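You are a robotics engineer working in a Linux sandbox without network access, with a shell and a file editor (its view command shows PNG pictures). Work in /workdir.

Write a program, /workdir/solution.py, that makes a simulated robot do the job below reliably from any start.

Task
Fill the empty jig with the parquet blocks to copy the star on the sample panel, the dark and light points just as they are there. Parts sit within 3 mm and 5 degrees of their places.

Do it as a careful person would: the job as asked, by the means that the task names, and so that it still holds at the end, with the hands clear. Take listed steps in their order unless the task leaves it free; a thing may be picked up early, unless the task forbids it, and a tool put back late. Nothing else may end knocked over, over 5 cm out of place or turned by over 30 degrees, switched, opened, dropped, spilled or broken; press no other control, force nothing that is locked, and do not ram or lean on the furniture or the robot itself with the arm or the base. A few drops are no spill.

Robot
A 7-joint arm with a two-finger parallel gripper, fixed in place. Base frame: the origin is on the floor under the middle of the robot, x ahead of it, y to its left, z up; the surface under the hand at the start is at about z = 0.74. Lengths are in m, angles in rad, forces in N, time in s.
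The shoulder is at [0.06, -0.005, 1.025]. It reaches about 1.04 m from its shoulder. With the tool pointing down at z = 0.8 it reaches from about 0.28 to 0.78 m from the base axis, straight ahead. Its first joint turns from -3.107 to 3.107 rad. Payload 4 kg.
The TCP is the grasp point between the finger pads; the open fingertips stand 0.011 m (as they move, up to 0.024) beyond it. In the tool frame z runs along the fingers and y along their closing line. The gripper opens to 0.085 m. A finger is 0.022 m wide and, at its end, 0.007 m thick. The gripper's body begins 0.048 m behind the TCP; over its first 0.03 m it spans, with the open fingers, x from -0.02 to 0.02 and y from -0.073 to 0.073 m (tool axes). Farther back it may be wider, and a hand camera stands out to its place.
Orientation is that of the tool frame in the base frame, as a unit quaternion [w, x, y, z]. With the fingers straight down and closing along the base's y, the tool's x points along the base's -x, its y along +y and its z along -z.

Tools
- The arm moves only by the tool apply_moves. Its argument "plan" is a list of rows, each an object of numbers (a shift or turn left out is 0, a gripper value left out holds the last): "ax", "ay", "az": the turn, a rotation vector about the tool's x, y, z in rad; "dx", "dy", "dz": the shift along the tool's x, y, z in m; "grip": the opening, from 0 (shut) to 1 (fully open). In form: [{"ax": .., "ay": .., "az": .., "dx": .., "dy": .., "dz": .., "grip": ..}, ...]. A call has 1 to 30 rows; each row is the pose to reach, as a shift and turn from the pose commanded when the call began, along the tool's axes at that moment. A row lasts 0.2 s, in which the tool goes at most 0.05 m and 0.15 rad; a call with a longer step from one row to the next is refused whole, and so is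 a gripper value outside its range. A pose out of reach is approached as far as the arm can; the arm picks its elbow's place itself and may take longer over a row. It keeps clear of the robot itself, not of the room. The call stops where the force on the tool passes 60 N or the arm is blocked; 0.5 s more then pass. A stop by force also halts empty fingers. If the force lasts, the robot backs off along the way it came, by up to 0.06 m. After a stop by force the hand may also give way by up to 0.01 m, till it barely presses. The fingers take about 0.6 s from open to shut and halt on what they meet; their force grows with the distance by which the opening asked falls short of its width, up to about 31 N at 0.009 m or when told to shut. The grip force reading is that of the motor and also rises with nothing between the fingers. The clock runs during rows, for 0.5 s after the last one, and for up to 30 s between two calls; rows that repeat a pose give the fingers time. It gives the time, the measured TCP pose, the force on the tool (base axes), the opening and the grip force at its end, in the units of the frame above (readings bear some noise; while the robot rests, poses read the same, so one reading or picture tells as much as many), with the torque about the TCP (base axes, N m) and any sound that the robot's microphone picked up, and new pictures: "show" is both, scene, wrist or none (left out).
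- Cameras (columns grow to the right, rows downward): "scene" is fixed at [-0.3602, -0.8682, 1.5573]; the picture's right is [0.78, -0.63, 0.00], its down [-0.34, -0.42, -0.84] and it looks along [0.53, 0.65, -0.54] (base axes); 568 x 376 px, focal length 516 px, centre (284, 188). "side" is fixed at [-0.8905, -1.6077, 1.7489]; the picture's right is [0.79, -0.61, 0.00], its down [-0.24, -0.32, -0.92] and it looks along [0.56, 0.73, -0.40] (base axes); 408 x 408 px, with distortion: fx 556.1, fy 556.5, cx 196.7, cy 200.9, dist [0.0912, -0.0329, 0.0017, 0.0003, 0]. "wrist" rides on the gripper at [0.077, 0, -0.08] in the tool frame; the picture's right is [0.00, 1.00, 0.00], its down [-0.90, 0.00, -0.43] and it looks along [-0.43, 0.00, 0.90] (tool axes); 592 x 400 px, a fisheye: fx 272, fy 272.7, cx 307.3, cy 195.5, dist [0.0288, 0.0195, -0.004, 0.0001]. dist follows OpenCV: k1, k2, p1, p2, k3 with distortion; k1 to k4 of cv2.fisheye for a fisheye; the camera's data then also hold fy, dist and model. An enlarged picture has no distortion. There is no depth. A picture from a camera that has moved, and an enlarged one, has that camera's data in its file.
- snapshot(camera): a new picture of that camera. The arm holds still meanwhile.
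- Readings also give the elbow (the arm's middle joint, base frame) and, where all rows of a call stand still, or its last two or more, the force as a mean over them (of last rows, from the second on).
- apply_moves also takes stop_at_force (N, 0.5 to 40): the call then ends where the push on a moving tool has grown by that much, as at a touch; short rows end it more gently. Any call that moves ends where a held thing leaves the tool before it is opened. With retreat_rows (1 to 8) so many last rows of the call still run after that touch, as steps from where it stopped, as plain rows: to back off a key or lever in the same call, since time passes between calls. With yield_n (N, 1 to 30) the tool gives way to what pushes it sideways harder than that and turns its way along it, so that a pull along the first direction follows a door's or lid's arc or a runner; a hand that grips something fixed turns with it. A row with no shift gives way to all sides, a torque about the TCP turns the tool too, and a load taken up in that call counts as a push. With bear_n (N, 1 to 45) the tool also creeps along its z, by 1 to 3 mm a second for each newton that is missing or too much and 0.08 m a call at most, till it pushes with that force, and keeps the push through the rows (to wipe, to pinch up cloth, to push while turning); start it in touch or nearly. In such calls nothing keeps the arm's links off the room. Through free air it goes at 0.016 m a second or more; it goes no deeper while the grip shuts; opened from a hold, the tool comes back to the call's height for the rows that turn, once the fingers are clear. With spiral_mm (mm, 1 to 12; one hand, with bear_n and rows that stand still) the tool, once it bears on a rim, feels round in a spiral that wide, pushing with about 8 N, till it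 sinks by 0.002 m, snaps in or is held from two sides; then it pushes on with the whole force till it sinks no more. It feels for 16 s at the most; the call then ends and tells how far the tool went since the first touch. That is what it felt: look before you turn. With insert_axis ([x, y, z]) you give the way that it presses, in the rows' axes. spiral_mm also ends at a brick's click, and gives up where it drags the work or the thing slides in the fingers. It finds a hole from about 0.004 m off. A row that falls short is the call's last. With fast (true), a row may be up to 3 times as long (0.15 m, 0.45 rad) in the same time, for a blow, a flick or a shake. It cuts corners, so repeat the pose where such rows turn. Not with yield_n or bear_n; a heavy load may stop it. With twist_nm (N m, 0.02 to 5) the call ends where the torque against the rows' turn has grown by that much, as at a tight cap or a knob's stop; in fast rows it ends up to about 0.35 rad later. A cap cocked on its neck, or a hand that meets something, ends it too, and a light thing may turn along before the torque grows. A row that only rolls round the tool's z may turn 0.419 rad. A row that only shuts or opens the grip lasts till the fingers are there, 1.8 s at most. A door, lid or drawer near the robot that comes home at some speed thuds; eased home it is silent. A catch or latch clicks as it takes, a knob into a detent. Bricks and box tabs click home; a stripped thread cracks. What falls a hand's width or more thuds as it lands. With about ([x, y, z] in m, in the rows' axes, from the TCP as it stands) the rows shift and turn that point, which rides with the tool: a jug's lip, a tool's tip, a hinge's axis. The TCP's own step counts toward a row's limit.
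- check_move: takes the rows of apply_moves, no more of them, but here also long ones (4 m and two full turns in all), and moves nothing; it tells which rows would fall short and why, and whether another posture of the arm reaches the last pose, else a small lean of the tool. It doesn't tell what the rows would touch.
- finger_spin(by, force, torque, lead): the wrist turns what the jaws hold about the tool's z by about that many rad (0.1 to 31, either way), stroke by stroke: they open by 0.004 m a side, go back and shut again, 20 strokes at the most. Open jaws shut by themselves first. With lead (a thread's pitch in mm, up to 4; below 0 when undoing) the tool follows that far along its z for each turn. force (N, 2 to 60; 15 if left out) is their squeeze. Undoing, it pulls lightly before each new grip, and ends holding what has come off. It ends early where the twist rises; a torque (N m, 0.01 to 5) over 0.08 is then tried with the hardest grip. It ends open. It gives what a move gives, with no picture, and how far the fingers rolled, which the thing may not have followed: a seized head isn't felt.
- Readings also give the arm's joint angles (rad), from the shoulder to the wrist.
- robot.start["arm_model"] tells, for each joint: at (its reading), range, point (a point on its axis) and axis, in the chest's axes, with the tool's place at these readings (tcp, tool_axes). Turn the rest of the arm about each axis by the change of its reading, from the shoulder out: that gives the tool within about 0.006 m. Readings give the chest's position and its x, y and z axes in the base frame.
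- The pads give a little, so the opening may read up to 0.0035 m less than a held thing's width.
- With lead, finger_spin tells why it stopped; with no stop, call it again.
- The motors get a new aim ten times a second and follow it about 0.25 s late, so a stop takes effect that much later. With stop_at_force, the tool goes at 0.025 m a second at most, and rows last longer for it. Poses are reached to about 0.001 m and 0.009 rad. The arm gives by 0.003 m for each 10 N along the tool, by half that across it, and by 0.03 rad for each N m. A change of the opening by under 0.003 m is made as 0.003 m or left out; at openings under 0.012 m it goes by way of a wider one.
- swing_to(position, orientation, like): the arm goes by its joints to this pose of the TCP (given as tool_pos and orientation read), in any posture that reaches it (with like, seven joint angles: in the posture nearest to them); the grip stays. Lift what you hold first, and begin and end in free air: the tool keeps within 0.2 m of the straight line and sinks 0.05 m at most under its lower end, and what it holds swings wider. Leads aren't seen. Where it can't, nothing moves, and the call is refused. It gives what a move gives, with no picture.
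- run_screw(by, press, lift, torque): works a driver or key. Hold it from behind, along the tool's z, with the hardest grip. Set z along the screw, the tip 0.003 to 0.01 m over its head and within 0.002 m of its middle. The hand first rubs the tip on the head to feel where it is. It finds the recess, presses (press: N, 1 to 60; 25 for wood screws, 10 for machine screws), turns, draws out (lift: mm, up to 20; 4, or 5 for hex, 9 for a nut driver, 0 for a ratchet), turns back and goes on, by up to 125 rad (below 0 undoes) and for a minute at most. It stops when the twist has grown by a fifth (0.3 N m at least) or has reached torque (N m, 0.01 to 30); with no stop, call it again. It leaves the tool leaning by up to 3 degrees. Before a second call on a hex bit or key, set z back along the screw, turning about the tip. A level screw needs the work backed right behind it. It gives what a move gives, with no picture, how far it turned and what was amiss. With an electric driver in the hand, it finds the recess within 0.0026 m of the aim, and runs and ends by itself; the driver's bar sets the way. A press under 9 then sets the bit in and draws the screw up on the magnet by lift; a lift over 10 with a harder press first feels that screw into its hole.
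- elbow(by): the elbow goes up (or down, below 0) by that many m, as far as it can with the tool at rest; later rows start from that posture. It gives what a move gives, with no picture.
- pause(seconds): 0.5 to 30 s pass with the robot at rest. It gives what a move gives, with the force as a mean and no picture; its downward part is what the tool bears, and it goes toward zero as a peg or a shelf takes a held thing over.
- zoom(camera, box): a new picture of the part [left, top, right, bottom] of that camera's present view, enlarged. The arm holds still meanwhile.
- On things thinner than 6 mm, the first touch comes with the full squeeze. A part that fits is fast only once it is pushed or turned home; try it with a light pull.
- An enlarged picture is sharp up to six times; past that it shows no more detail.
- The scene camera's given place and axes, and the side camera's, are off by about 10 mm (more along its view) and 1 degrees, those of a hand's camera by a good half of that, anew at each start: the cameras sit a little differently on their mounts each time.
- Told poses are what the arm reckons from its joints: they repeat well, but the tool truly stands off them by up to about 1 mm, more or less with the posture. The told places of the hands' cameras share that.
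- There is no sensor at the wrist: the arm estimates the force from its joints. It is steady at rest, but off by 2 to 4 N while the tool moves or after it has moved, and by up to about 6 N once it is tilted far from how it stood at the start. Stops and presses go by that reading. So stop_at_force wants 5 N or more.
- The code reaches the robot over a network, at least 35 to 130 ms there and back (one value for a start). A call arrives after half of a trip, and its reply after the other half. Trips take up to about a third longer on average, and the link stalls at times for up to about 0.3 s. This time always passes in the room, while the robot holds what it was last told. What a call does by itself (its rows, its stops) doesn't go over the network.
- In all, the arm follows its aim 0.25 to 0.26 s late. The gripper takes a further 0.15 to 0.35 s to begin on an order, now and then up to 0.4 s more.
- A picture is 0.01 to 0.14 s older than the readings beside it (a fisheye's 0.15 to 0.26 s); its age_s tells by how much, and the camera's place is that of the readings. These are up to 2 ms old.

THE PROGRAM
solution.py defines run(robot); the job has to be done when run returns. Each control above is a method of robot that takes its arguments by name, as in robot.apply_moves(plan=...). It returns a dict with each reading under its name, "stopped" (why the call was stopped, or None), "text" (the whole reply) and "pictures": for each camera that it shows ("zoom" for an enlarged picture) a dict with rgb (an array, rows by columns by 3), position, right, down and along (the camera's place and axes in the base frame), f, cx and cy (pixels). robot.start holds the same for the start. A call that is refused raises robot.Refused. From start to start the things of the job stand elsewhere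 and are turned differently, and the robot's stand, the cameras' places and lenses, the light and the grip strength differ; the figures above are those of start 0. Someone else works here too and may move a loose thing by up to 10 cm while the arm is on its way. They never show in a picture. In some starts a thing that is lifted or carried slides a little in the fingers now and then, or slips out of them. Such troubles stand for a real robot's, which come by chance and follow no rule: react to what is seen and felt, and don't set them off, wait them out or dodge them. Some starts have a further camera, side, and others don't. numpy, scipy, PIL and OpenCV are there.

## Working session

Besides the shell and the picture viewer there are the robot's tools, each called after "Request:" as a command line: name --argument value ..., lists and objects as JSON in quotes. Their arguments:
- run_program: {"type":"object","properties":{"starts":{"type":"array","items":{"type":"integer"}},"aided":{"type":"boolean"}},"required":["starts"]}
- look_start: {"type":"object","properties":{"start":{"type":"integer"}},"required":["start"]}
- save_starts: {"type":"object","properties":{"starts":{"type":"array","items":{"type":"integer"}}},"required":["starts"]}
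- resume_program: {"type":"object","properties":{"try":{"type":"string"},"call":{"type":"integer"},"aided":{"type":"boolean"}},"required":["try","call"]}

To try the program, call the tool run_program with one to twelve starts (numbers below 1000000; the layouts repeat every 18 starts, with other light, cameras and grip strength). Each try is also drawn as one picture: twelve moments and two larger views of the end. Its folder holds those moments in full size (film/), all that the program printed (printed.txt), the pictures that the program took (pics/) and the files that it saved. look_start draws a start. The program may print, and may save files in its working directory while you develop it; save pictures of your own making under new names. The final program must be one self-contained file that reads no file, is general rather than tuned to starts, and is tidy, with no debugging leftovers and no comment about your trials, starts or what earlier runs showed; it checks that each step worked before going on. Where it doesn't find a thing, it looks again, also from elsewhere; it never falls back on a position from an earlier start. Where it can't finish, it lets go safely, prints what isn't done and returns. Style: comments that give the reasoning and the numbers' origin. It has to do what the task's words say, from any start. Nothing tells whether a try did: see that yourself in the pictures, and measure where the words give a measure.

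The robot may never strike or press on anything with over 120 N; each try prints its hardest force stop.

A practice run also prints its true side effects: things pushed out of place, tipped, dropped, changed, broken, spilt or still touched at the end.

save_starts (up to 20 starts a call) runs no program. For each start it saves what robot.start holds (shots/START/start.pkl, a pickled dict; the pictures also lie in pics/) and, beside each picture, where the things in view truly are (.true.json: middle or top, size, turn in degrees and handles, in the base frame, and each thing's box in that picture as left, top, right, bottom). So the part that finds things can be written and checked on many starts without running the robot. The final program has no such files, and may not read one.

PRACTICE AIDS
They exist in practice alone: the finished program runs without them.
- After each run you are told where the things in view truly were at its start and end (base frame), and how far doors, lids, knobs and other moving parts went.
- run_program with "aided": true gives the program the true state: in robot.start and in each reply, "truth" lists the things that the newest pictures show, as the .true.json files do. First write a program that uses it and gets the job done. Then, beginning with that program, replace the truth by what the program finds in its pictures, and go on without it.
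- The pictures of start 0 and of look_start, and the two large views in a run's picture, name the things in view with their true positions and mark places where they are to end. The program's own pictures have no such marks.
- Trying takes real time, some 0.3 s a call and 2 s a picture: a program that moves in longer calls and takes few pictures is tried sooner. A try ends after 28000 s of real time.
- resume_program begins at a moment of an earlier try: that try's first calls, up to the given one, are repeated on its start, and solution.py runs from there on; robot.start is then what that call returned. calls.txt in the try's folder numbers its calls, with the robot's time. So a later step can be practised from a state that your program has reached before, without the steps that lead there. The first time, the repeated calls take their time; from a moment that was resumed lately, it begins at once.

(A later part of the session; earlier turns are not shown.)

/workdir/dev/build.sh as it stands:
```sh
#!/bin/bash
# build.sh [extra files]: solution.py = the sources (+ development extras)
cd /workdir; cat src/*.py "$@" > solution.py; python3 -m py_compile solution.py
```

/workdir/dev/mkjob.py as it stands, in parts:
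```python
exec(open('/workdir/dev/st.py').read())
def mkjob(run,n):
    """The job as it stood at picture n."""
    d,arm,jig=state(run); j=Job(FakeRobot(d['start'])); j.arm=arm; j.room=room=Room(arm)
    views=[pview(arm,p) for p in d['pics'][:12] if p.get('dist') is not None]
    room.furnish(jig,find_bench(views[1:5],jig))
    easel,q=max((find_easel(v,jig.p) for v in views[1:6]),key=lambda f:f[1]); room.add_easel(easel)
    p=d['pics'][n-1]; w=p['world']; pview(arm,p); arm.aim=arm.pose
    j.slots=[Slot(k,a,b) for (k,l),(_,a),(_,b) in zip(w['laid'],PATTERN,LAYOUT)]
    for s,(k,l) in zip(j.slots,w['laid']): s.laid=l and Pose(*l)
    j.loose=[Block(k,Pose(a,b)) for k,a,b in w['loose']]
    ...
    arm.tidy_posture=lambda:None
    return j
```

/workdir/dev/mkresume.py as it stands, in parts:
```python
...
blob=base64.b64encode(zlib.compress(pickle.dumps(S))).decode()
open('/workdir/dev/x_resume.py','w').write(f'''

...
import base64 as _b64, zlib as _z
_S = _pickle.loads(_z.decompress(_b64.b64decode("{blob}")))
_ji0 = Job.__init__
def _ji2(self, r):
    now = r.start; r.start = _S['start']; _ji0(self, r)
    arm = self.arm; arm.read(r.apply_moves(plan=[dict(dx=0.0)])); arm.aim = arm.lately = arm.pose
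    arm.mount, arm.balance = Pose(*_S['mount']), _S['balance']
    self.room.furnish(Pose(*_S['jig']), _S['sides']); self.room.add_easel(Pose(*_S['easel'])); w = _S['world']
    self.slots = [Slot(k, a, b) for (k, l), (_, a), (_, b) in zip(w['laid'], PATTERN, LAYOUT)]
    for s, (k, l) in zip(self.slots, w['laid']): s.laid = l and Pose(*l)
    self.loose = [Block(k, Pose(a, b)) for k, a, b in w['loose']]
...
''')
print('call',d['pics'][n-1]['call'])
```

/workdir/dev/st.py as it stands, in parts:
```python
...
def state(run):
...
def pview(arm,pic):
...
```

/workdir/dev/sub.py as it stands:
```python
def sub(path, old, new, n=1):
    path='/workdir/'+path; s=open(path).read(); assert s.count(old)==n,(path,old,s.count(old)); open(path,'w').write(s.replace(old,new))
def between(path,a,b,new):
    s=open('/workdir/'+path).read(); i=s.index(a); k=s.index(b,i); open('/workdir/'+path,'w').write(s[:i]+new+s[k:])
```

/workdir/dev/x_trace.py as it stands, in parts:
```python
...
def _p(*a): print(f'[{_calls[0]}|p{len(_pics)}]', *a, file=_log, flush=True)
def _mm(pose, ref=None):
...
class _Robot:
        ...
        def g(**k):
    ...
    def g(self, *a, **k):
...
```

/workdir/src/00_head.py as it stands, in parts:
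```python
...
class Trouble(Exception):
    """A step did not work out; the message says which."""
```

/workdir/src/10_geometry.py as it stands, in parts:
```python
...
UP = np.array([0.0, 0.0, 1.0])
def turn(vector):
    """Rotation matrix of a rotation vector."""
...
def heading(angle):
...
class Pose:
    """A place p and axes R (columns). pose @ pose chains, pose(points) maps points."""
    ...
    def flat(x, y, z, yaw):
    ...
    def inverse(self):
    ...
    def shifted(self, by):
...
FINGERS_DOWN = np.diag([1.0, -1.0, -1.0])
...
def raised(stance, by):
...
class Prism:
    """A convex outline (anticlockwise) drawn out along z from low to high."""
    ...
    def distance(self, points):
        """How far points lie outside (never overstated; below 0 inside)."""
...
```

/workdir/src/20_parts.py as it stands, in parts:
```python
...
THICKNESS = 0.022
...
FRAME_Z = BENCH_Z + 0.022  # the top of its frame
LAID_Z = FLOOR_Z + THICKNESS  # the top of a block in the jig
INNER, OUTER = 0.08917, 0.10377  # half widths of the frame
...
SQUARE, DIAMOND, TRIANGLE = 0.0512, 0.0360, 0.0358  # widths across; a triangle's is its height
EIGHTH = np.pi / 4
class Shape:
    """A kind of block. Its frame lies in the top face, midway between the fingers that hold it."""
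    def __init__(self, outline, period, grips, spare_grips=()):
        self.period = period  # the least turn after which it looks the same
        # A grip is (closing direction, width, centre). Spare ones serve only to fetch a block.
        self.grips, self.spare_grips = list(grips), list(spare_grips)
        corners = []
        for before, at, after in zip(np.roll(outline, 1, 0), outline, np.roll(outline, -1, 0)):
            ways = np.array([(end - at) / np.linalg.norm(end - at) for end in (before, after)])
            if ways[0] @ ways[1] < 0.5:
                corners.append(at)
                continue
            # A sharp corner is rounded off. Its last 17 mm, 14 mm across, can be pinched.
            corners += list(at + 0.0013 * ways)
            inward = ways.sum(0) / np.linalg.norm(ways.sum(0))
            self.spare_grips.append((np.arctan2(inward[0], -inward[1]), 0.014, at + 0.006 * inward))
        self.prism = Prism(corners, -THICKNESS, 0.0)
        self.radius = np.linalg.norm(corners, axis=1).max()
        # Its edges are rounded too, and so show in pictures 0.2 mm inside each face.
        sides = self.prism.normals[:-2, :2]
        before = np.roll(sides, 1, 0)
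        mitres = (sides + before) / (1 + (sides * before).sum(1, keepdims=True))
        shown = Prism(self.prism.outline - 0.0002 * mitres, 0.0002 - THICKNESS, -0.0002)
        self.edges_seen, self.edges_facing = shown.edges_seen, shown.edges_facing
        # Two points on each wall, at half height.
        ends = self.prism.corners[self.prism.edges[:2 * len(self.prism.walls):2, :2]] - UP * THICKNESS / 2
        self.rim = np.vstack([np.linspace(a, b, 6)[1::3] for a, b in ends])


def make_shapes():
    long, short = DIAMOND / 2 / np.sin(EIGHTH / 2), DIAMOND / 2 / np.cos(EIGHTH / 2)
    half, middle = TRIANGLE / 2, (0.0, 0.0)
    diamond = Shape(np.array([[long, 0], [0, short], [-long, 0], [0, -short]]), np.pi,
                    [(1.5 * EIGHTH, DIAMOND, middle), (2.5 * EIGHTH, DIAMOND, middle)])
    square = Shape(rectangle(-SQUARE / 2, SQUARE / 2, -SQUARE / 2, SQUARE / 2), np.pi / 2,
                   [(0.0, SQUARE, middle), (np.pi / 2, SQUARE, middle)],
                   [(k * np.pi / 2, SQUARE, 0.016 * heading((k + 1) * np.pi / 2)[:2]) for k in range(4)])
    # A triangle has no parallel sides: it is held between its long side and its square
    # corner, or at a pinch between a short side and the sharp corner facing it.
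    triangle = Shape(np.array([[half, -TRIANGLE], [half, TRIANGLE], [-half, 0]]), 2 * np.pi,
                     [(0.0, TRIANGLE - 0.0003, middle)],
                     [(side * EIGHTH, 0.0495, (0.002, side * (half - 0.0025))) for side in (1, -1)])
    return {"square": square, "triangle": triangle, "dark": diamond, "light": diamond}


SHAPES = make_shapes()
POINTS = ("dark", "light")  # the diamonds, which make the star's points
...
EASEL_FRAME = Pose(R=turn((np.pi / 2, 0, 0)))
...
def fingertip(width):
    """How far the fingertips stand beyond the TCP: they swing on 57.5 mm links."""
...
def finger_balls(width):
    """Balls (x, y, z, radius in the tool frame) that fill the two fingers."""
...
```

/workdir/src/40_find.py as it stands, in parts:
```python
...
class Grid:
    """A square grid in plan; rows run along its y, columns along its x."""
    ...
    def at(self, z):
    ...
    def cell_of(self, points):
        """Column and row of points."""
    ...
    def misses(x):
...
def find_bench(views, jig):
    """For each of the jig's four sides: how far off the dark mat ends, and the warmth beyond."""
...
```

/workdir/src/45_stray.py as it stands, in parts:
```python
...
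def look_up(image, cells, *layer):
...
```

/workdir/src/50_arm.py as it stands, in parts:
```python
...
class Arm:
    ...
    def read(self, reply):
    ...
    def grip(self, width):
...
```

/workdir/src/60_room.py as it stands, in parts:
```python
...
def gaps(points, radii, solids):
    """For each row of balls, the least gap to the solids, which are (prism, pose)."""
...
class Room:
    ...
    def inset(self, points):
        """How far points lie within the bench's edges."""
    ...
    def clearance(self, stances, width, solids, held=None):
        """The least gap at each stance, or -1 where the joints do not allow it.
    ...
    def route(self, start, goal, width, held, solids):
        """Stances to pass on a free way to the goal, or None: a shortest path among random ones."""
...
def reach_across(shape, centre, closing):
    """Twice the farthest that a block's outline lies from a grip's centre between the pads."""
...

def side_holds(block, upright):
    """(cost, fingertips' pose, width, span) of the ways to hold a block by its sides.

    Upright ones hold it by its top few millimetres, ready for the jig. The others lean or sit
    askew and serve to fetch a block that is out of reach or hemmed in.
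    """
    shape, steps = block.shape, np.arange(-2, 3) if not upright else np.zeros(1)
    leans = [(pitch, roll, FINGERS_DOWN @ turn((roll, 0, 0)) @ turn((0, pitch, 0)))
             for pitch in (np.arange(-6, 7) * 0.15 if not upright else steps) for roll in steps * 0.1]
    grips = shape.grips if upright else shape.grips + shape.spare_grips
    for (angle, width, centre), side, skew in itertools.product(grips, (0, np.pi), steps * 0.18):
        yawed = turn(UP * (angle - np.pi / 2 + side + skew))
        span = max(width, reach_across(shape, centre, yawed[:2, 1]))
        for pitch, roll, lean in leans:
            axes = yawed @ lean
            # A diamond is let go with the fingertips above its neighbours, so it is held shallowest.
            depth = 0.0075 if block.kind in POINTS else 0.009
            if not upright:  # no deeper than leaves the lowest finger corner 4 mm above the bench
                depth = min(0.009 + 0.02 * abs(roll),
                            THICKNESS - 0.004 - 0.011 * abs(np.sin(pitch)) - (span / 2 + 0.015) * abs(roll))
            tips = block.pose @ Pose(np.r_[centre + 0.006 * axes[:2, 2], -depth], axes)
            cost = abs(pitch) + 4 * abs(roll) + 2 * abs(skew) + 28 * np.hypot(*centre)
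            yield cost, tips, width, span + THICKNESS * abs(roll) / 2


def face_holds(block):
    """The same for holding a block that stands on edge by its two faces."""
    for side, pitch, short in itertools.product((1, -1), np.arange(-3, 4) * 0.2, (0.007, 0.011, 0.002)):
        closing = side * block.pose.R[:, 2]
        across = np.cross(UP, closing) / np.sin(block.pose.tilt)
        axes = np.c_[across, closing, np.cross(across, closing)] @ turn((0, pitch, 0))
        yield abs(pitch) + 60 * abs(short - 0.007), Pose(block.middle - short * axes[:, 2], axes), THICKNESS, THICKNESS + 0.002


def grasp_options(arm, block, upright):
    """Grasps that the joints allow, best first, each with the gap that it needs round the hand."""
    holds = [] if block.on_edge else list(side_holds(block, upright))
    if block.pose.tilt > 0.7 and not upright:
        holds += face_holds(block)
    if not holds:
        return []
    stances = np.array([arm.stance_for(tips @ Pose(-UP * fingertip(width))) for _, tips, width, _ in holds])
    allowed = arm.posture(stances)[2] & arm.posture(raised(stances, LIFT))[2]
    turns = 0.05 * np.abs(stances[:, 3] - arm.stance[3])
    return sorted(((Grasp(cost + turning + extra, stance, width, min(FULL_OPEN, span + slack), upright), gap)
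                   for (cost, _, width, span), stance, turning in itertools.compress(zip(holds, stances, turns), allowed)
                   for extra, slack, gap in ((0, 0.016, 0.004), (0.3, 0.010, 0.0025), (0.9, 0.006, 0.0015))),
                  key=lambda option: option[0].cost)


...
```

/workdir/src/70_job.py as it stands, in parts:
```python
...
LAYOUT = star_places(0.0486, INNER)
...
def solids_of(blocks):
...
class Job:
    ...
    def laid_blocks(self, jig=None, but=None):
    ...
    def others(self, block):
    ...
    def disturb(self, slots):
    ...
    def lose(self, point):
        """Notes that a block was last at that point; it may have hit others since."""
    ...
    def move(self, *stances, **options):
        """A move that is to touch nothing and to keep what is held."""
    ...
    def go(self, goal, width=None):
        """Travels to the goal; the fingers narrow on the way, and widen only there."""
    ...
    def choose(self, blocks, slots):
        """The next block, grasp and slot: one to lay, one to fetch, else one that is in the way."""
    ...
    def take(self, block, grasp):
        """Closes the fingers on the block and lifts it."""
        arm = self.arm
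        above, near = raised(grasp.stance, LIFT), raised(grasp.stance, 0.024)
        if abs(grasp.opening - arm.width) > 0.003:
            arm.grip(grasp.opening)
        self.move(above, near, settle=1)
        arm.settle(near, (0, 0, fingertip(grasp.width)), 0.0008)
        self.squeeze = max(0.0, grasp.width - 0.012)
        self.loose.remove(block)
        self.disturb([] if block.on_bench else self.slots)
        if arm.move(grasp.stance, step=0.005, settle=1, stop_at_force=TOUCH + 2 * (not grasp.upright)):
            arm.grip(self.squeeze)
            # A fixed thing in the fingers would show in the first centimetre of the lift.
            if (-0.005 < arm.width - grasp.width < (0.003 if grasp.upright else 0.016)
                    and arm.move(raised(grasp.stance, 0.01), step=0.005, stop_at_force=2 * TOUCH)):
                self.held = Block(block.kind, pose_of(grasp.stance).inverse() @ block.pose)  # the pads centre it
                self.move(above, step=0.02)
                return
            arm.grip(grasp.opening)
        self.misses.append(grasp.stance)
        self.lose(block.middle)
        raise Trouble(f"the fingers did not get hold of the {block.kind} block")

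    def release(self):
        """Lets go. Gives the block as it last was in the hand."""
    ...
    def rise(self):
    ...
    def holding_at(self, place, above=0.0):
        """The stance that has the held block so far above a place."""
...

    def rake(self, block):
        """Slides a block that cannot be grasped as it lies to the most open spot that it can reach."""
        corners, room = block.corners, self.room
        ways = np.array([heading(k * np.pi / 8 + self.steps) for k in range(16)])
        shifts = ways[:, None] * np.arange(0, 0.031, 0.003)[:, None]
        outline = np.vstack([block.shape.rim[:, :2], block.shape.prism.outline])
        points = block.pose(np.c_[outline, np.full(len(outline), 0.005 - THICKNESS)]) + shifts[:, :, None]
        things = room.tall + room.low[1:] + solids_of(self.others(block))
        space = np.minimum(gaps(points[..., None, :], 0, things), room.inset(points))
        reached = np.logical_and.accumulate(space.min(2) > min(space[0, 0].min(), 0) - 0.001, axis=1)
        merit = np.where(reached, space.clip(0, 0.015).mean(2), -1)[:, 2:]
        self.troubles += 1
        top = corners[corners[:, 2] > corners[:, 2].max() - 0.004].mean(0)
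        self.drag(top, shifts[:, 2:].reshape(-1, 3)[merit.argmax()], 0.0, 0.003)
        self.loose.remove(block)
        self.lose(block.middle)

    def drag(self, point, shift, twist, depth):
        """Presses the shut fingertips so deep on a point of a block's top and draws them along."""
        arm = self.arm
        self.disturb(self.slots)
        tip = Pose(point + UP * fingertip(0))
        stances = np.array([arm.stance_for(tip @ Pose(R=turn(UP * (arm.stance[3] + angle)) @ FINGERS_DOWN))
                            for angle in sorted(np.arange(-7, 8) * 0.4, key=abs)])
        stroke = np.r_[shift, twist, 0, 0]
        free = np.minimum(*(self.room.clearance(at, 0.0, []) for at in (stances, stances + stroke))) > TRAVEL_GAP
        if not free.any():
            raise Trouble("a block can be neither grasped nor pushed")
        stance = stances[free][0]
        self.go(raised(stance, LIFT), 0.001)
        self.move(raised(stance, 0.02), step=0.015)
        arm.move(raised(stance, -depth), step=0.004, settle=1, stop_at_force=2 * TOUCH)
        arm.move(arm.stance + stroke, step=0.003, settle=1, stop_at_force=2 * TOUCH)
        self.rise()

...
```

```bash
cd /workdir && cat > dev/t_rake.py <<'E'
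exec(open('/workdir/dev/lib.py').read())
rng=np.random.default_rng(1)
D=SHAPES['dark']
cell=0.0005; g=Grid((0,0),0.15,cell)
def field(laid):
    pts=g.at(-0.005)
    d=np.min([SHAPES[k].prism.distance((pts-p.p)@p.R) for k,p in laid],0)
    return np.minimum(d,INNER-np.abs(pts[...,:2]).max(-1))
out=D.prism.outline; rim=np.vstack([np.linspace(a,b,9) for a,b in zip(out,np.roll(out,-1,0)) if np.linalg.norm(a-b)>0.01])
def place(x,pts):
    c,s=np.cos(x[...,2:]),np.sin(x[...,2:])
    return np.stack([x[...,:1]+c*pts[:,0]-s*pts[:,1],x[...,1:2]+s*pts[:,0]+c*pts[:,1]],-1)
def gap(F,x,pts): return look_up(F,g.cell_of(place(x,pts))).min(-1)
def spots(depth,slack,offs=(0,)):
    r=[]
    for ang in (1.5*EIGHTH,2.5*EIGHTH):
      for sk in np.arange(-2,3)*0.18:
       for off in offs:
        cl=heading(ang+sk)[:2]; ac=np.array([-cl[1],cl[0]]); w=max(DIAMOND,reach_across(D,off*ac,cl))+slack
        b=finger_balls(w); zt=fingertip(w)-depth
        rad=np.sqrt((b[:,3]**2-np.clip(zt-b[:,2],0,None)**2).clip(0)); ok=rad>0
        r.append((np.outer(b[ok,0]+off,ac)+np.outer(b[ok,1],cl),rad[ok]))
    return r
def grasp(F,x,S): return np.max([(look_up(F,g.cell_of(place(x,p)))-r).min(-1) for p,r in S],0)
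ways=np.array([heading(k*np.pi/8) for k in range(16)]); shifts=ways[:,None]*np.arange(0,0.046,0.003)[:,None]
for name,S in (('d9',spots(0.009,0.006)),('d6',spots(0.006,0.006)),('d6off',spots(0.006,0.006,(0,0.007,-0.007)))):
  for sub in ([],[0],[0,1],[0,2],[0,3],[0,1,2],[0,1,2,3],[0,4]):
    order=[8,12,9,13,10,14,11,15]
    F=field(LAYOUT[:8]+[LAYOUT[order[i]] for i in sub])
    x=np.c_[rng.uniform(-0.06,0.06,(200000,2)),rng.uniform(0,np.pi,200000)]
    x=x[gap(F,x,rim)>-0.0003]; x=x[gap(F,x,np.zeros((1,2)))>0.015]; vol=len(x)/2000; x=x[:150]
    res=[np.mean(grasp(F,x,S)>0.0015)]
    for it in range(3):
        c=x[:,None,None]+shifts
        sp=gap(F,c,rim); ok=np.logical_and.accumulate(sp>np.minimum(sp[:,:1,:1],0)-0.001,axis=2)
        m=np.where(ok,grasp(F,c,S).clip(None,0.006),-1).reshape(len(x),-1)
        x=c.reshape(len(x),-1,3)[np.arange(len(x)),m.argmax(1)]
        res.append(np.mean(grasp(F,x,S)>0.0015))
    print(name,sub,f'vol {vol:.2f}%',np.round(res,2))
E
python3 dev/t_rake.py
```

```text
d9 [] vol 17.75% [0.96 1.   1.   1.  ]
d9 [0] vol 5.55% [0.68 1.   1.   1.  ]
d9 [0, 1] vol 3.93% [0.59 0.99 1.   1.  ]
d9 [0, 2] vol 2.57% [0.39 0.97 1.   1.  ]
d9 [0, 3] vol 1.29% [0.1  0.71 0.82 0.84]
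d9 [0, 1, 2] vol 2.48% [0.47 0.95 0.99 1.  ]
d9 [0, 1, 2, 3] vol 1.24% [0.11 0.65 0.8  0.83]
d9 [0, 4] vol 0.68% [0.01 0.07 0.07 0.09]
d6 [] vol 17.68% [0.99 1.   1.   1.  ]
d6 [0] vol 5.54% [0.81 1.   1.   1.  ]
d6 [0, 1] vol 3.94% [0.65 0.99 0.99 0.99]
d6 [0, 2] vol 2.52% [0.55 0.98 0.99 0.99]
d6 [0, 3] vol 1.32% [0.13 0.78 0.86 0.9 ]
d6 [0, 1, 2] vol 2.52% [0.5  0.98 0.99 1.  ]
d6 [0, 1, 2, 3] vol 1.23% [0.17 0.77 0.87 0.89]
d6 [0, 4] vol 0.66% [0.04 0.58 0.81 0.83]
d6off [] vol 17.54% [1. 1. 1. 1.]
d6off [0] vol 5.55% [0.93 1.   1.   1.  ]
d6off [0, 1] vol 4.02% [0.91 1.   1.   1.  ]
d6off [0, 2] vol 2.54% [0.78 0.99 0.99 0.99]
d6off [0, 3] vol 1.26% [0.43 0.95 0.99 1.  ]
d6off [0, 1, 2] vol 2.49% [0.74 0.99 1.   1.  ]
d6off [0, 1, 2, 3] vol 1.29% [0.47 0.96 1.   1.  ]
d6off [0, 4] vol 0.68% [0.15 0.89 0.93 0.93]
```

```bash
cd /workdir && cp -r src src_v4 && cat > /tmp/e.py <<'E'
exec(open('/workdir/dev/sub.py').read())
p='/workdir/src/20_parts.py'
between(p,"        corners = []\n","        self.prism = Prism(corners",'''        corners = []
        for before, at, after in zip(np.roll(outline, 1, 0), outline, np.roll(outline, -1, 0)):
            ways = np.array([(end - at) / np.linalg.norm(end - at) for end in (before, after)])
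            corners += [at] if ways[0] @ ways[1] < 0.5 else list(at + 0.0013 * ways)  # sharp ones are rounded off
''')
between(p,"    diamond = Shape(","    square = Shape(",'''    faces = (1.5 * EIGHTH, 2.5 * EIGHTH)
    # A diamond's opposite faces overlap for 15 mm. By its tips, it would be squeezed out of the fingers.
    diamond = Shape(np.array([[long, 0], [0, short], [-long, 0], [0, -short]]), np.pi,
                    [(angle, DIAMOND, middle) for angle in faces],
                    [(angle, DIAMOND, by * heading(angle + np.pi / 2)[:2]) for angle in faces for by in (0.007, -0.007)])
''')
p='/workdir/src/60_room.py'
between(p,"def side_holds(","def face_holds(",'''def side_holds(block, upright, leans=((0.0, 0.0),)):
    """(cost, fingertips' pose, width, span) of the ways to hold a block by its sides.

    Upright ones hold it by its top few millimetres, ready for the jig. The others sit askew or
    lean (by a pitch and a roll), and serve to fetch a block that is out of reach or hemmed in.
    """
    shape = block.shape
    grips, skews = (shape.grips, [0.0]) if upright else (shape.grips + shape.spare_grips, np.arange(-2, 3) * 0.18)
    leans = [(pitch, roll, FINGERS_DOWN @ turn((roll, 0, 0)) @ turn((0, pitch, 0))) for pitch, roll in leans]
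    for (angle, width, centre), side, skew in itertools.product(grips, (0, np.pi), skews):
        yawed = turn(UP * (angle - np.pi / 2 + side + skew))
        span = max(width, reach_across(shape, centre, yawed[:2, 1]))
        for pitch, roll, lean in leans:
            if upright:  # a diamond is let go with the fingertips above its neighbours, so it is held shallower
                depths = [0.0075 if block.kind in POINTS else 0.009]
            elif pitch or roll:  # no deeper than leaves the lowest finger corner 4 mm above the bench
                sinking = 0.011 * abs(np.sin(pitch)) + (span / 2 + 0.015) * abs(roll)
                depths = [min(0.009 + 0.02 * abs(roll), THICKNESS - 0.004 - sinking)]
            else:  # the fingers taper, so a shallow hold needs less room
                depths = [0.009, 0.006]
            axes = yawed @ lean
            for rank, depth in enumerate(depths):
                tips = block.pose @ Pose(np.r_[centre + 0.006 * axes[:2, 2], -depth], axes)
                cost = abs(pitch) + 4 * abs(roll) + 2 * abs(skew) + 28 * np.hypot(*centre) + 0.4 * rank
                yield cost, tips, width, span + THICKNESS * abs(roll) / 2


''')
sub(p,'''    holds = [] if block.on_edge else list(side_holds(block, upright))
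''','''    leans = [(0.0, 0.0)] if upright else itertools.product(np.arange(-6, 7) * 0.15, np.arange(-2, 3) * 0.1)
    holds = [] if block.on_edge else list(side_holds(block, upright, leans))
''')
p='/workdir/src/70_job.py'
between(p,"    def rake(self, block):","    def drag(",'''    def rake(self, block):
        """Slides a block that cannot be grasped as it lies to where the fingers find most room."""
        corners, room = block.corners, self.room
        near = [other for other in self.others(block) if np.linalg.norm(other.middle - block.middle) < 0.15]
        things = room.tall + room.low[1:] + solids_of(near)
        ways = np.array([heading(k * np.pi / 8 + self.steps) for k in range(16)])
        shifts = ways[:, None] * np.arange(0, 0.046, 0.003)[:, None]
        outline = np.vstack([block.shape.rim[:, :2], block.shape.prism.outline])
        points = block.pose(np.c_[outline, np.full(len(outline), 0.005 - THICKNESS)]) + shifts[:, :, None]
        space = np.minimum(gaps(points[..., None, :], 0, things), room.inset(points))
        reached = np.logical_and.accumulate(space.min(2) > min(space[0, 0].min(), 0) - 0.001, axis=1)
        reached[0, 2], reached[:, :2] = True, False  # a jammed block is at least jogged
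        shifts, finger_gaps = shifts[reached], []
        for _, tips, width, span in face_holds(block) if block.on_edge else side_holds(block, False):
            balls = finger_balls(span + 0.006)
            finger_gaps.append(gaps(tips(balls[:, :3] - UP * fingertip(width)) + shifts[:, None], balls[:, 3], things))
        merit = np.max(finger_gaps, 0).clip(None, 0.006) + 0.2 * space[reached].clip(-1, 0.015).mean(1)
        self.troubles += 1
        top = corners[corners[:, 2] > corners[:, 2].max() - 0.004].mean(0)
        self.drag(top, shifts[merit.argmax()], 0.0, 0.003)
        self.loose.remove(block)
        self.lose(block.middle)

''')
sub(p,'''        self.disturb([] if block.on_bench else self.slots)
''','''        self.disturb([] if block.on_bench else self.slots)
        self.misses.append(grasp.stance)  # unless the block comes up
''')
sub(p,'''                self.move(above, step=0.02)
                return
            arm.grip(grasp.opening)
        self.misses.append(grasp.stance)
''','''                self.move(above, step=0.02)
                self.misses.pop()
                return
            arm.grip(grasp.opening)
''')
E
python3 /tmp/e.py && cat > dev/t_rk2.py <<'E'
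exec(open('/workdir/dev/mkjob.py').read())
for run,n in (('019_start11',137),('019_start11',147),('019_start11',199),('019_start11',132)):
    j=mkjob(run,n); b=[b for b in j.loose if not b.on_bench][0]
    t=time.time(); c=j.choose([b],[s for s in j.slots if not s.laid]); print(n,j.room.jig.inverse()(b.pose.p)*1e3,c and c[1],round(time.time()-t,1))
    def drag(p,s,tw,d): print('drag',s@j.room.jig.R*1e3); global sh; sh=s
    j.drag=drag; t=time.time(); j.rake(b); print(round(time.time()-t,1))
    b.pose=b.pose.shifted(sh); j.loose.append(b)
    t=time.time(); c=j.choose([b],[s for s in j.slots if not s.laid]); print('  ->',c and c[1],round(time.time()-t,1))
E
python3 dev/t_rk2.py
```

```text
Traceback (most recent call last):
  File "/tmp/e.py", line 3, in <module>
    between(p,"        corners = []\n","        self.prism = Prism(corners",'''        corners = []
    ~~~~~~~^^^^^^^^^^^^^^^^^^^^^^^^^^^^^^^^^^^^^^^^^^^^^^^^^^^^^^^^^^^^^^^^^^^^^^^^^^^^^^^^^^^^^^^^
  File "<string>", line 4, in between
FileNotFoundError: [Errno 2] No such file or directory: '/workdir//workdir/src/20_parts.py'
python3.13: can't open file '/workdir/dev/t_rk2.py': [Errno 2] No such file or directory
```

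```bash
cd /workdir && cat dev/sub.py; sed -i "s|p='/workdir/src/|p='src/|" /tmp/e.py && python3 /tmp/e.py && cat > dev/t_rk2.py <<'E'
exec(open('/workdir/dev/mkjob.py').read())
for run,n in (('019_start11',137),('019_start11',147),('019_start11',199),('019_start11',132)):
    j=mkjob(run,n); b=[b for b in j.loose if not b.on_bench][0]
    t=time.time(); c=j.choose([b],[s for s in j.slots if not s.laid]); print(n,j.room.jig.inverse()(b.pose.p)*1e3,c and c[1],round(time.time()-t,1))
    def drag(p,s,tw,d): print('drag',s@j.room.jig.R*1e3); global sh; sh=s
    j.drag=drag; t=time.time(); j.rake(b); print(round(time.time()-t,1))
    b.pose=b.pose.shifted(sh); j.loose.append(b)
    t=time.time(); c=j.choose([b],[s for s in j.slots if not s.laid]); print('  ->',c and c[1],round(time.time()-t,1))
E
python3 dev/t_rk2.py; diff -r src src_v4 | head -150
```

```text
def sub(path, old, new, n=1):
    path='/workdir/'+path; s=open(path).read(); assert s.count(old)==n,(path,old,s.count(old)); open(path,'w').write(s.replace(old,new))
def between(path,a,b,new):
    s=open('/workdir/'+path).read(); i=s.index(a); k=s.index(b,i); open('/workdir/'+path,'w').write(s[:i]+new+s[k:])
137 [ -1.06 -24.77  12.  ] Grasp(cost=np.float64(1.6995952087136188), stance=array([ 0.47,  0.25,  0.79,  0.68, -0.06, -0.24]), width=0.036, opening=np.float64(0.06592415873030735), upright=False) 6.1
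drag [-14.84  14.86   0.  ]
0.7
  -> Grasp(cost=np.float64(0.5758412988186604), stance=array([ 0.46,  0.25,  0.79,  0.48,  0.  , -0.  ]), width=0.036, opening=np.float64(0.05726820634079043), upright=False) 0.7
147 [  8.71 -37.6   13.67] Grasp(cost=np.float64(2.0337779942993905), stance=array([ 0.49,  0.24,  0.79, -0.17,  0.31,  0.25]), width=0.036, opening=np.float64(0.06207712846175344), upright=False) 8.5
drag [-27.56  27.6    0.  ]
0.5
  -> Grasp(cost=np.float64(0.8665657337669206), stance=array([ 0.46,  0.24,  0.79,  0.4 ,  0.06, -0.01]), width=0.036, opening=np.float64(0.05126820634079044), upright=False) 1.3
199 [ 17.79 -47.61  12.  ] None 16.0
drag [-29.68  29.72   0.  ]
0.3
  -> Grasp(cost=np.float64(1.1015508312324875), stance=array([ 0.47,  0.24,  0.79,  0.42,  0.  , -0.  ]), width=0.036, opening=np.float64(0.057724158730307354), upright=False) 1.9
132 [ -6.77 -41.74   4.15] None 11.2
drag [  9.17 -22.18   0.  ]
1.7
  -> None 10.4
diff -r src/20_parts.py src_v4/20_parts.py
25c25,31
<             corners += [at] if ways[0] @ ways[1] < 0.5 else list(at + 0.0013 * ways)  # sharp ones are rounded off
---
>             if ways[0] @ ways[1] < 0.5:
>                 corners.append(at)
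>                 continue
>             # A sharp corner is rounded off. Its last 17 mm, 14 mm across, can be pinched.
>             corners += list(at + 0.0013 * ways)
>             inward = ways.sum(0) / np.linalg.norm(ways.sum(0))
>             self.spare_grips.append((np.arctan2(inward[0], -inward[1]), 0.014, at + 0.006 * inward))
42,43d47
<     faces = (1.5 * EIGHTH, 2.5 * EIGHTH)
<     # A diamond's opposite faces overlap for 15 mm. By its tips, it would be squeezed out of the fingers.
45,46c49
<                     [(angle, DIAMOND, middle) for angle in faces],
<                     [(angle, DIAMOND, by * heading(angle + np.pi / 2)[:2]) for angle in faces for by in (0.007, -0.007)])
---
>                     [(1.5 * EIGHTH, DIAMOND, middle), (2.5 * EIGHTH, DIAMOND, middle)])
diff -r src/60_room.py src_v4/60_room.py
127c127
< def side_holds(block, upright, leans=((0.0, 0.0),)):
---
> def side_holds(block, upright):
130,131c130,131
<     Upright ones hold it by its top few millimetres, ready for the jig. The others sit askew or
<     lean (by a pitch and a roll), and serve to fetch a block that is out of reach or hemmed in.
---
>     Upright ones hold it by its top few millimetres, ready for the jig. The others lean or sit
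>     askew and serve to fetch a block that is out of reach or hemmed in.
133,136c133,137
<     shape = block.shape
<     grips, skews = (shape.grips, [0.0]) if upright else (shape.grips + shape.spare_grips, np.arange(-2, 3) * 0.18)
<     leans = [(pitch, roll, FINGERS_DOWN @ turn((roll, 0, 0)) @ turn((0, pitch, 0))) for pitch, roll in leans]
<     for (angle, width, centre), side, skew in itertools.product(grips, (0, np.pi), skews):
---
>     shape, steps = block.shape, np.arange(-2, 3) if not upright else np.zeros(1)
>     leans = [(pitch, roll, FINGERS_DOWN @ turn((roll, 0, 0)) @ turn((0, pitch, 0)))
>              for pitch in (np.arange(-6, 7) * 0.15 if not upright else steps) for roll in steps * 0.1]
>     grips = shape.grips if upright else shape.grips + shape.spare_grips
>     for (angle, width, centre), side, skew in itertools.product(grips, (0, np.pi), steps * 0.18):
140,146d140
<             if upright:  # a diamond is let go with the fingertips above its neighbours, so it is held shallower
<                 depths = [0.0075 if block.kind in POINTS else 0.009]
<             elif pitch or roll:  # no deeper than leaves the lowest finger corner 4 mm above the bench
<                 sinking = 0.011 * abs(np.sin(pitch)) + (span / 2 + 0.015) * abs(roll)
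<                 depths = [min(0.009 + 0.02 * abs(roll), THICKNESS - 0.004 - sinking)]
<             else:  # the fingers taper, so a shallow hold needs less room
<                 depths = [0.009, 0.006]
148,151c142,149
<             for rank, depth in enumerate(depths):
<                 tips = block.pose @ Pose(np.r_[centre + 0.006 * axes[:2, 2], -depth], axes)
<                 cost = abs(pitch) + 4 * abs(roll) + 2 * abs(skew) + 28 * np.hypot(*centre) + 0.4 * rank
<                 yield cost, tips, width, span + THICKNESS * abs(roll) / 2
---
>             # A diamond is let go with the fingertips above its neighbours, so it is held shallowest.
>             depth = 0.0075 if block.kind in POINTS else 0.009
>             if not upright:  # no deeper than leaves the lowest finger corner 4 mm above the bench
>                 depth = min(0.009 + 0.02 * abs(roll),
>                             THICKNESS - 0.004 - 0.011 * abs(np.sin(pitch)) - (span / 2 + 0.015) * abs(roll))
>             tips = block.pose @ Pose(np.r_[centre + 0.006 * axes[:2, 2], -depth], axes)
>             cost = abs(pitch) + 4 * abs(roll) + 2 * abs(skew) + 28 * np.hypot(*centre)
>             yield cost, tips, width, span + THICKNESS * abs(roll) / 2
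165,166c163
<     leans = [(0.0, 0.0)] if upright else itertools.product(np.arange(-6, 7) * 0.15, np.arange(-2, 3) * 0.1)
<     holds = [] if block.on_edge else list(side_holds(block, upright, leans))
---
>     holds = [] if block.on_edge else list(side_holds(block, upright))
diff -r src/70_job.py src_v4/70_job.py
361d360
<         self.misses.append(grasp.stance)  # unless the block comes up
369d367
<                 self.misses.pop()
371a370
>         self.misses.append(grasp.stance)
614c613
<         """Slides a block that cannot be grasped as it lies to where the fingers find most room."""
---
>         """Slides a block that cannot be grasped as it lies to the most open spot that it can reach."""
616,617d614
<         near = [other for other in self.others(block) if np.linalg.norm(other.middle - block.middle) < 0.15]
<         things = room.tall + room.low[1:] + solids_of(near)
619c616
<         shifts = ways[:, None] * np.arange(0, 0.046, 0.003)[:, None]
---
>         shifts = ways[:, None] * np.arange(0, 0.031, 0.003)[:, None]
621a619
>         things = room.tall + room.low[1:] + solids_of(self.others(block))
624,629c622
<         reached[0, 2], reached[:, :2] = True, False  # a jammed block is at least jogged
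<         shifts, finger_gaps = shifts[reached], []
<         for _, tips, width, span in face_holds(block) if block.on_edge else side_holds(block, False):
<             balls = finger_balls(span + 0.006)
<             finger_gaps.append(gaps(tips(balls[:, :3] - UP * fingertip(width)) + shifts[:, None], balls[:, 3], things))
<         merit = np.max(finger_gaps, 0).clip(None, 0.006) + 0.2 * space[reached].clip(-1, 0.015).mean(1)
---
>         merit = np.where(reached, space.clip(0, 0.015).mean(2), -1)[:, 2:]
632c625
<         self.drag(top, shifts[merit.argmax()], 0.0, 0.003)
---
>         self.drag(top, shifts[:, 2:].reshape(-1, 3)[merit.argmax()], 0.0, 0.003)
```

```bash
cd /workdir && python3 - <<'E'
s=open('dev/mkresume.py').read()
new='''"""mkresume.py RUN:picture ... -> dev/x_resume.py, which restores the job's state; prints the calls to resume at."""
import sys, base64, zlib
exec(open('/workdir/dev/mkjob.py').read())
All=[]
for arg in sys.argv[1:]:
    run,n=arg.split(':'); n=int(n)
    d,arm,jig=state(run); j=mkjob(run,n)
    views=[pview(arm,p) for p in d['pics'][:12] if p.get('dist') is not None]
    st={k:v for k,v in d['start'].items() if k in('arm_model','chest position','orientation','tool_pos','width','joint angles','elbow','force','stopped')}
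    w=dict(d['start']['pictures']['wrist']); shape=w['rgb'].shape; w['rgb']=np.zeros(shape,np.uint8); st['pictures']={'wrist':w}
    easel=j.room.easel[1]@EASEL_FRAME.inverse()
    All.append(dict(start=st,mount=d['mount'],balance=d['balance'],jig=d['jig'],sides=find_bench(views[1:5],jig),easel=(easel.p,easel.R),world=d['pics'][n-1]['world'],at=d['pics'][n-1]['read'][0]))
    print(run,'call',d['pics'][n-1]['call'])
blob=base64.b64encode(zlib.compress(pickle.dumps(All))).decode()
'''
tail=s[s.index("open('/workdir/dev/x_resume.py'"):s.index("print('call'")]
tail=tail.replace('_S = _pickle','_All = _pickle').replace("    now = r.start; r.start","    now = r.apply_moves(plan=[dict(dx=0.0)]); _S = min(_All, key=lambda s: np.linalg.norm(s['at'] - now['tool_pos'])); r.start").replace("arm.read(r.apply_moves(plan=[dict(dx=0.0)]))","arm.read(now)")
open('dev/mkresume.py','w').write(new+tail)
E
cat > dev/x_flat.py <<'E'


# ---- development: diamonds let fall flat anywhere in the jig
_rng = np.random.default_rng(); _left3 = [4]
_lay = Job.lay
def _lay3(self, slot):
    arm, room = self.arm, self.room
    n = sum(bool(s.laid) for s in self.slots[8:])
    if _left3[0] > 0 and slot.is_point and n >= 5 - _left3[0]:
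        things = solids_of(self.laid_blocks()); o = slot.shape.prism.top - UP * 0.01
        rim = np.vstack([np.linspace(a, b, 12) for a, b in zip(o, np.roll(o, -1, 0))])
        for _ in range(30000):
            pose = room.jig @ Pose.flat(*_rng.uniform(-0.05, 0.05, 2), LAID_Z - FRAME_Z, _rng.uniform(0, 6.3))
            if gaps(pose(rim), 0, things) < 0.0015: continue
            st = self.holding_at(pose, 0.009)
            if room.clearance(raised(st, 0.03), 0.06, [room.cover], self.held)[0] > 0.011 and room.route(arm.stance, raised(st, 0.03), arm.width, self.held, []):
                self.go(raised(st, 0.03)); self.move(st, step=0.005, settle=1, stop_at_force=8); _left3[0] -= 1
                _p('INJECT', n, self.held.kind, _mm(arm.pose @ self.held.pose, room.jig))
                b = self.release(); self.rise(); self.lose(b.middle)
                raise Trouble('injected')
    return _lay(self, slot)
Job.lay = _lay3
E
for r in 019_start7 019_start8 019_start13 019_start11; do echo $r; grep -n -B2 -m1 -E "look_again < (dark|light)" runs/$r/trace.txt | cut -c1-150; done
```

```text
019_start7
212-[384|p98] measure_jig < q1.0 [ 0.31 -0.23  0.03 -0.64  0.52  0.39]
213-[385|p99] inspect < 4:(-0.4,-0.9,-0.0) minq 1.0 err 0.36
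214:[387|p100] look_again < light@[  -1.03 -222.95] -> 0.4 n=8 
019_start8
182-[310|p70] measure_jig < q1.0 [ 0.06 -0.51 -0.17 -0.72  0.14 -0.15]
183-[311|p71] inspect < 1:(0.4,-0.3,0.1) minq 1.0 err 0.28
184:[313|p72] look_again < light@[-162.38  109.56] -> 1.1 n=8 
019_start13
195-[347|p81] measure_jig < q1.0 [ 0.03  0.36 -0.07 -0.46 -0.85  0.1 ]
196-[348|p82] inspect < 5:(0.0,-0.3,-0.2) minq 0.97 err 0.44
197:[350|p83] look_again < dark@[ -1.73 156.36] -> 0.1 n=8 
019_start11
200-[349|p86] measure_jig < q0.97 [-0.27 -0.32 -0.15  0.71  0.38  0.05]
201-[350|p87] inspect < 5:(-0.4,-0.4,-0.0) minq 1.0 err 0.43
202:[352|p88] look_again < light@[-145.08   31.35] -> 0.5 n=8 
```

```bash
cd /workdir && dev/build.sh dev/x_trace.py dev/x_flat.py
```

```text
(no output)
```

Request:
run_program --starts '[3,10,11,14]'

```text
start 3: the program ran to its end; ended at 1059 s after 789 calls; force stops 0; side effects: none; picture: runs/021_start3/film.png
truly, at the start (base frame, m): walnut diamond middle [0.432, 0.323, 0.751], turned -28.0 degrees; maple diamond middle [0.444, 0.054, 0.751], turned 71.0 degrees; walnut diamond middle [0.455, -0.021, 0.751], turned 94.0 degrees; maple diamond middle [0.428, 0.457, 0.751], turned 136.0 degrees; walnut diamond middle [0.453, 0.546, 0.751], turned -99.0 degrees; maple diamond middle [0.483, -0.103, 0.751], turned 93.0 degrees; walnut diamond middle [0.599, -0.113, 0.751], turned 106.0 degrees; maple diamond middle [0.466, 0.658, 0.751], turned -39.0 degrees; oak triangle middle [0.576, 0.607, 0.751], turned 116.0 degrees; oak triangle middle [0.405, 0.182, 0.751], turned 50.0 degrees; oak triangle middle [0.611, 0.53, 0.751], turned 102.0 degrees; oak triangle middle [0.755, -0.048, 0.751], turned -77.0 degrees;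 oak square middle [0.583, 0.432, 0.751], turned 66.0 degrees; oak square middle [0.566, 0.053, 0.751], turned -176.0 degrees; oak square middle [0.745, 0.563, 0.751], turned 157.0 degrees; oak square middle [0.733, 0.06, 0.751], turned -25.0 degrees
truly, at the end (base frame, m): walnut diamond middle [0.52, 0.241, 0.763], turned 112.0 degrees; maple diamond middle [0.544, 0.214, 0.763], turned -23.0 degrees; walnut diamond middle [0.607, 0.278, 0.763], turned 113.0 degrees; maple diamond middle [0.519, 0.279, 0.763], turned 68.0 degrees; walnut diamond middle [0.545, 0.306, 0.763], turned -157.0 degrees; maple diamond middle [0.608, 0.241, 0.763], turned 67.0 degrees; walnut diamond middle [0.58, 0.216, 0.763], turned 22.0 degrees; maple diamond middle [0.581, 0.304, 0.763], turned 157.0 degrees; oak triangle middle [0.634, 0.261, 0.763], turned 0.0 degrees; oak triangle middle [0.492, 0.26, 0.763], turned 180.0 degrees; oak triangle middle [0.564, 0.331, 0.763], turned 90.0 degrees; oak triangle middle [0.563, 0.188, 0.763], turned -90.0 degrees; oak square middle [0.626, 0.323, 0.763], turned -90.0 degrees; oak square middle [0.626, 0.196, 0.763], turned 90.0 degrees; oak square middle [0.5, 0.323, 0.763], turned -90.0 degrees; oak square middle [0.5, 0.197, 0.763], turned -90.0 degrees
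Setback: a triangle block slipped out of the fingers.
Setback: injected.
Setback: injected.
Setback: injected.
Done: all sixteen blocks lie in their places.
laid 16 calls 789 pics 258 secs 1651

start 10: the program ran to its end; ended at 963 s after 713 calls; force stops 0; side effects: none; picture: runs/021_start10/film.png
truly, at the start (base frame, m): walnut diamond middle [0.15, 0.527, 0.751], turned 108.0 degrees; maple diamond middle [0.263, 0.214, 0.751], turned 4.0 degrees; walnut diamond middle [0.371, 0.15, 0.751], turned 139.0 degrees; maple diamond middle [0.069, 0.459, 0.751], turned -113.0 degrees; walnut diamond middle [0.157, 0.339, 0.751], turned 60.0 degrees; maple diamond middle [0.501, 0.118, 0.751], turned 100.0 degrees; walnut diamond middle [0.415, 0.045, 0.751], turned 58.0 degrees; maple diamond middle [-0.026, 0.56, 0.751], turned 113.0 degrees; oak triangle middle [0.313, 0.69, 0.751], turned 117.0 degrees; oak triangle middle [0.486, 0.294, 0.751], turned 85.0 degrees; oak triangle middle [0.11, 0.633, 0.751], turned 153.0 degrees; oak triangle middle [0.606, 0.334, 0.751], turned 129.0 degrees; oak square middle [0.172, 0.745, 0.751], turned 76.0 degrees; oak square middle [0.561, 0.42, 0.751], turned -43.0 degrees; oak square middle [0.217, 0.626, 0.751], turned -106.0 degrees; oak square middle [0.726, 0.291, 0.751], turned 93.0 degrees
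truly, at the end (base frame, m): walnut diamond middle [0.339, 0.45, 0.763], turned 158.0 degrees; maple diamond middle [0.338, 0.362, 0.763], turned 22.0 degrees; walnut diamond middle [0.301, 0.36, 0.763], turned -22.0 degrees; maple diamond middle [0.276, 0.387, 0.763], turned 112.0 degrees; walnut diamond middle [0.276, 0.423, 0.763], turned -113.0 degrees; maple diamond middle [0.364, 0.423, 0.763], turned -67.0 degrees; walnut diamond middle [0.366, 0.386, 0.763], turned -113.0 degrees; maple diamond middle [0.301, 0.449, 0.763], turned -157.0 degrees; oak triangle middle [0.27, 0.355, 0.763], turned -135.0 degrees; oak triangle middle [0.37, 0.354, 0.763], turned -45.0 degrees; oak triangle middle [0.27, 0.456, 0.763], turned 135.0 degrees; oak triangle middle [0.372, 0.455, 0.763], turned 45.0 degrees; oak square middle [0.231, 0.405, 0.763], turned -135.0 degrees; oak square middle [0.41, 0.405, 0.763], turned -45.0 degrees; oak square middle [0.32, 0.495, 0.763], turned 45.0 degrees; oak square middle [0.32, 0.316, 0.763], turned 135.0 degrees
Setback: a triangle block slipped out of the fingers.
Setback: injected.
Setback: injected.
Setback: a light block slipped out of the fingers.
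Done: all sixteen blocks lie in their places.
laid 16 calls 713 pics 234 secs 1462

start 11: the program ran to its end; ended at 970 s after 700 calls; force stops 0; side effects: none; picture: runs/021_start11/film.png
truly, at the start (base frame, m): walnut diamond middle [0.245, 0.542, 0.751], turned -47.0 degrees; maple diamond middle [0.336, 0.183, 0.751], turned 112.0 degrees; walnut diamond middle [0.586, 0.105, 0.751], turned 145.0 degrees; maple diamond middle [0.43, 0.087, 0.751], turned -111.0 degrees; walnut diamond middle [0.296, 0.429, 0.751], turned 123.0 degrees; maple diamond middle [0.644, 0.202, 0.751], turned 71.0 degrees; walnut diamond middle [0.757, 0.175, 0.751], turned 131.0 degrees; maple diamond middle [0.152, 0.319, 0.751], turned 69.0 degrees; oak triangle middle [0.354, 0.37, 0.751], turned 165.0 degrees; oak triangle middle [0.703, 0.11, 0.751], turned -136.0 degrees; oak triangle middle [0.124, 0.44, 0.751], turned 79.0 degrees; oak triangle middle [0.626, -0.011, 0.751], turned -127.0 degrees; oak square middle [0.399, 0.491, 0.751], turned 0.0 degrees; oak square middle [0.522, 0.016, 0.751], turned -50.0 degrees; oak square middle [0.293, 0.281, 0.751], turned 77.0 degrees; oak square middle [0.724, 0.268, 0.751], turned -123.0 degrees
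truly, at the end (base frame, m): walnut diamond middle [0.479, 0.308, 0.763], turned -23.0 degrees; maple diamond middle [0.418, 0.246, 0.763], turned -68.0 degrees; walnut diamond middle [0.505, 0.246, 0.763], turned 68.0 degrees; maple diamond middle [0.443, 0.308, 0.763], turned 22.0 degrees; walnut diamond middle [0.416, 0.283, 0.763], turned -113.0 degrees; maple diamond middle [0.506, 0.282, 0.763], turned -67.0 degrees; walnut diamond middle [0.444, 0.219, 0.763], turned -23.0 degrees; maple diamond middle [0.481, 0.219, 0.763], turned -157.0 degrees; oak triangle middle [0.411, 0.314, 0.763], turned 135.0 degrees; oak triangle middle [0.513, 0.215, 0.763], turned -45.0 degrees; oak triangle middle [0.512, 0.315, 0.763], turned 45.0 degrees; oak triangle middle [0.411, 0.214, 0.763], turned -135.0 degrees; oak square middle [0.462, 0.353, 0.763], turned 135.0 degrees; oak square middle [0.462, 0.174, 0.763], turned -135.0 degrees; oak square middle [0.372, 0.264, 0.763], turned -135.0 degrees; oak square middle [0.551, 0.264, 0.763], turned -135.0 degrees
Setback: the fingers did not get hold of the triangle block.
Setback: the fingers did not get hold of the triangle block.
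Setback: injected.
Setback: injected.
Done: all sixteen blocks lie in their places.
laid 16 calls 700 pics 222 secs 1469

start 14: the program ran to its end; ended at 2058 s after 1398 calls; force stops 0; side effects: si triangle10 on the floor; picture: runs/021_start14/film.png
truly, at the start (base frame, m): walnut diamond middle [0.618, 0.336, 0.751], turned 151.0 degrees; maple diamond middle [0.595, 0.0, 0.751], turned -101.0 degrees; walnut diamond middle [0.47, -0.016, 0.751], turned -100.0 degrees; maple diamond middle [0.462, 0.208, 0.751], turned -137.0 degrees; walnut diamond middle [0.725, 0.453, 0.751], turned -165.0 degrees; maple diamond middle [0.508, -0.134, 0.751], turned -75.0 degrees; walnut diamond middle [0.514, -0.238, 0.751], turned -93.0 degrees; maple diamond middle [0.473, 0.416, 0.751], turned 73.0 degrees; oak triangle middle [0.465, 0.064, 0.751], turned -42.0 degrees; oak triangle middle [0.618, -0.123, 0.751], turned -12.0 degrees; oak triangle middle [0.533, 0.539, 0.751], turned -14.0 degrees; oak triangle middle [0.684, -0.231, 0.751], turned -41.0 degrees; oak square middle [0.856, 0.33, 0.751], turned -23.0 degrees; oak square middle [0.807, -0.123, 0.751], turned -153.0 degrees; oak square middle [0.611, 0.437, 0.751], turned -31.0 degrees; oak square middle [0.708, -0.083, 0.751], turned 97.0 degrees
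truly, at the end (base frame, m): walnut diamond middle [0.632, 0.116, 0.763], turned -158.0 degrees; maple diamond middle [0.595, 0.114, 0.763], turned -23.0 degrees; walnut diamond middle [0.568, 0.142, 0.763], turned -67.0 degrees; maple diamond middle [0.632, 0.205, 0.763], turned -24.0 degrees; walnut diamond middle [0.595, 0.205, 0.763], turned -158.0 degrees; maple diamond middle [0.657, 0.142, 0.763], turned -113.0 degrees; walnut diamond middle [0.658, 0.178, 0.763], turned -69.0 degrees; maple diamond middle [0.569, 0.178, 0.763], turned -112.0 degrees; oak triangle middle [0.542, 0.16, 0.763], turned 180.0 degrees; oak triangle middle [0.615, 0.088, 0.763], turned -90.0 degrees; oak triangle middle [0.283, 0.426, 0.018], turned 61.0 degrees; oak triangle middle [0.684, 0.159, 0.763], turned 0.0 degrees; oak square middle [0.55, 0.096, 0.763], turned -90.0 degrees; oak square middle [0.676, 0.223, 0.763], turned -90.0 degrees; oak square middle [0.55, 0.223, 0.763], turned -90.0 degrees; oak square middle [0.676, 0.097, 0.763], turned 180.0 degrees
Setback: the fingers did not get hold of the square block.
Setback: injected.
Setback: injected.
Setback: the fingers did not get hold of the dark block.
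Setback: injected.
Setback: a light block is not in its place.
Not done: a triangle block is not laid.
laid 15 calls 1398 pics 572 secs 3060
```

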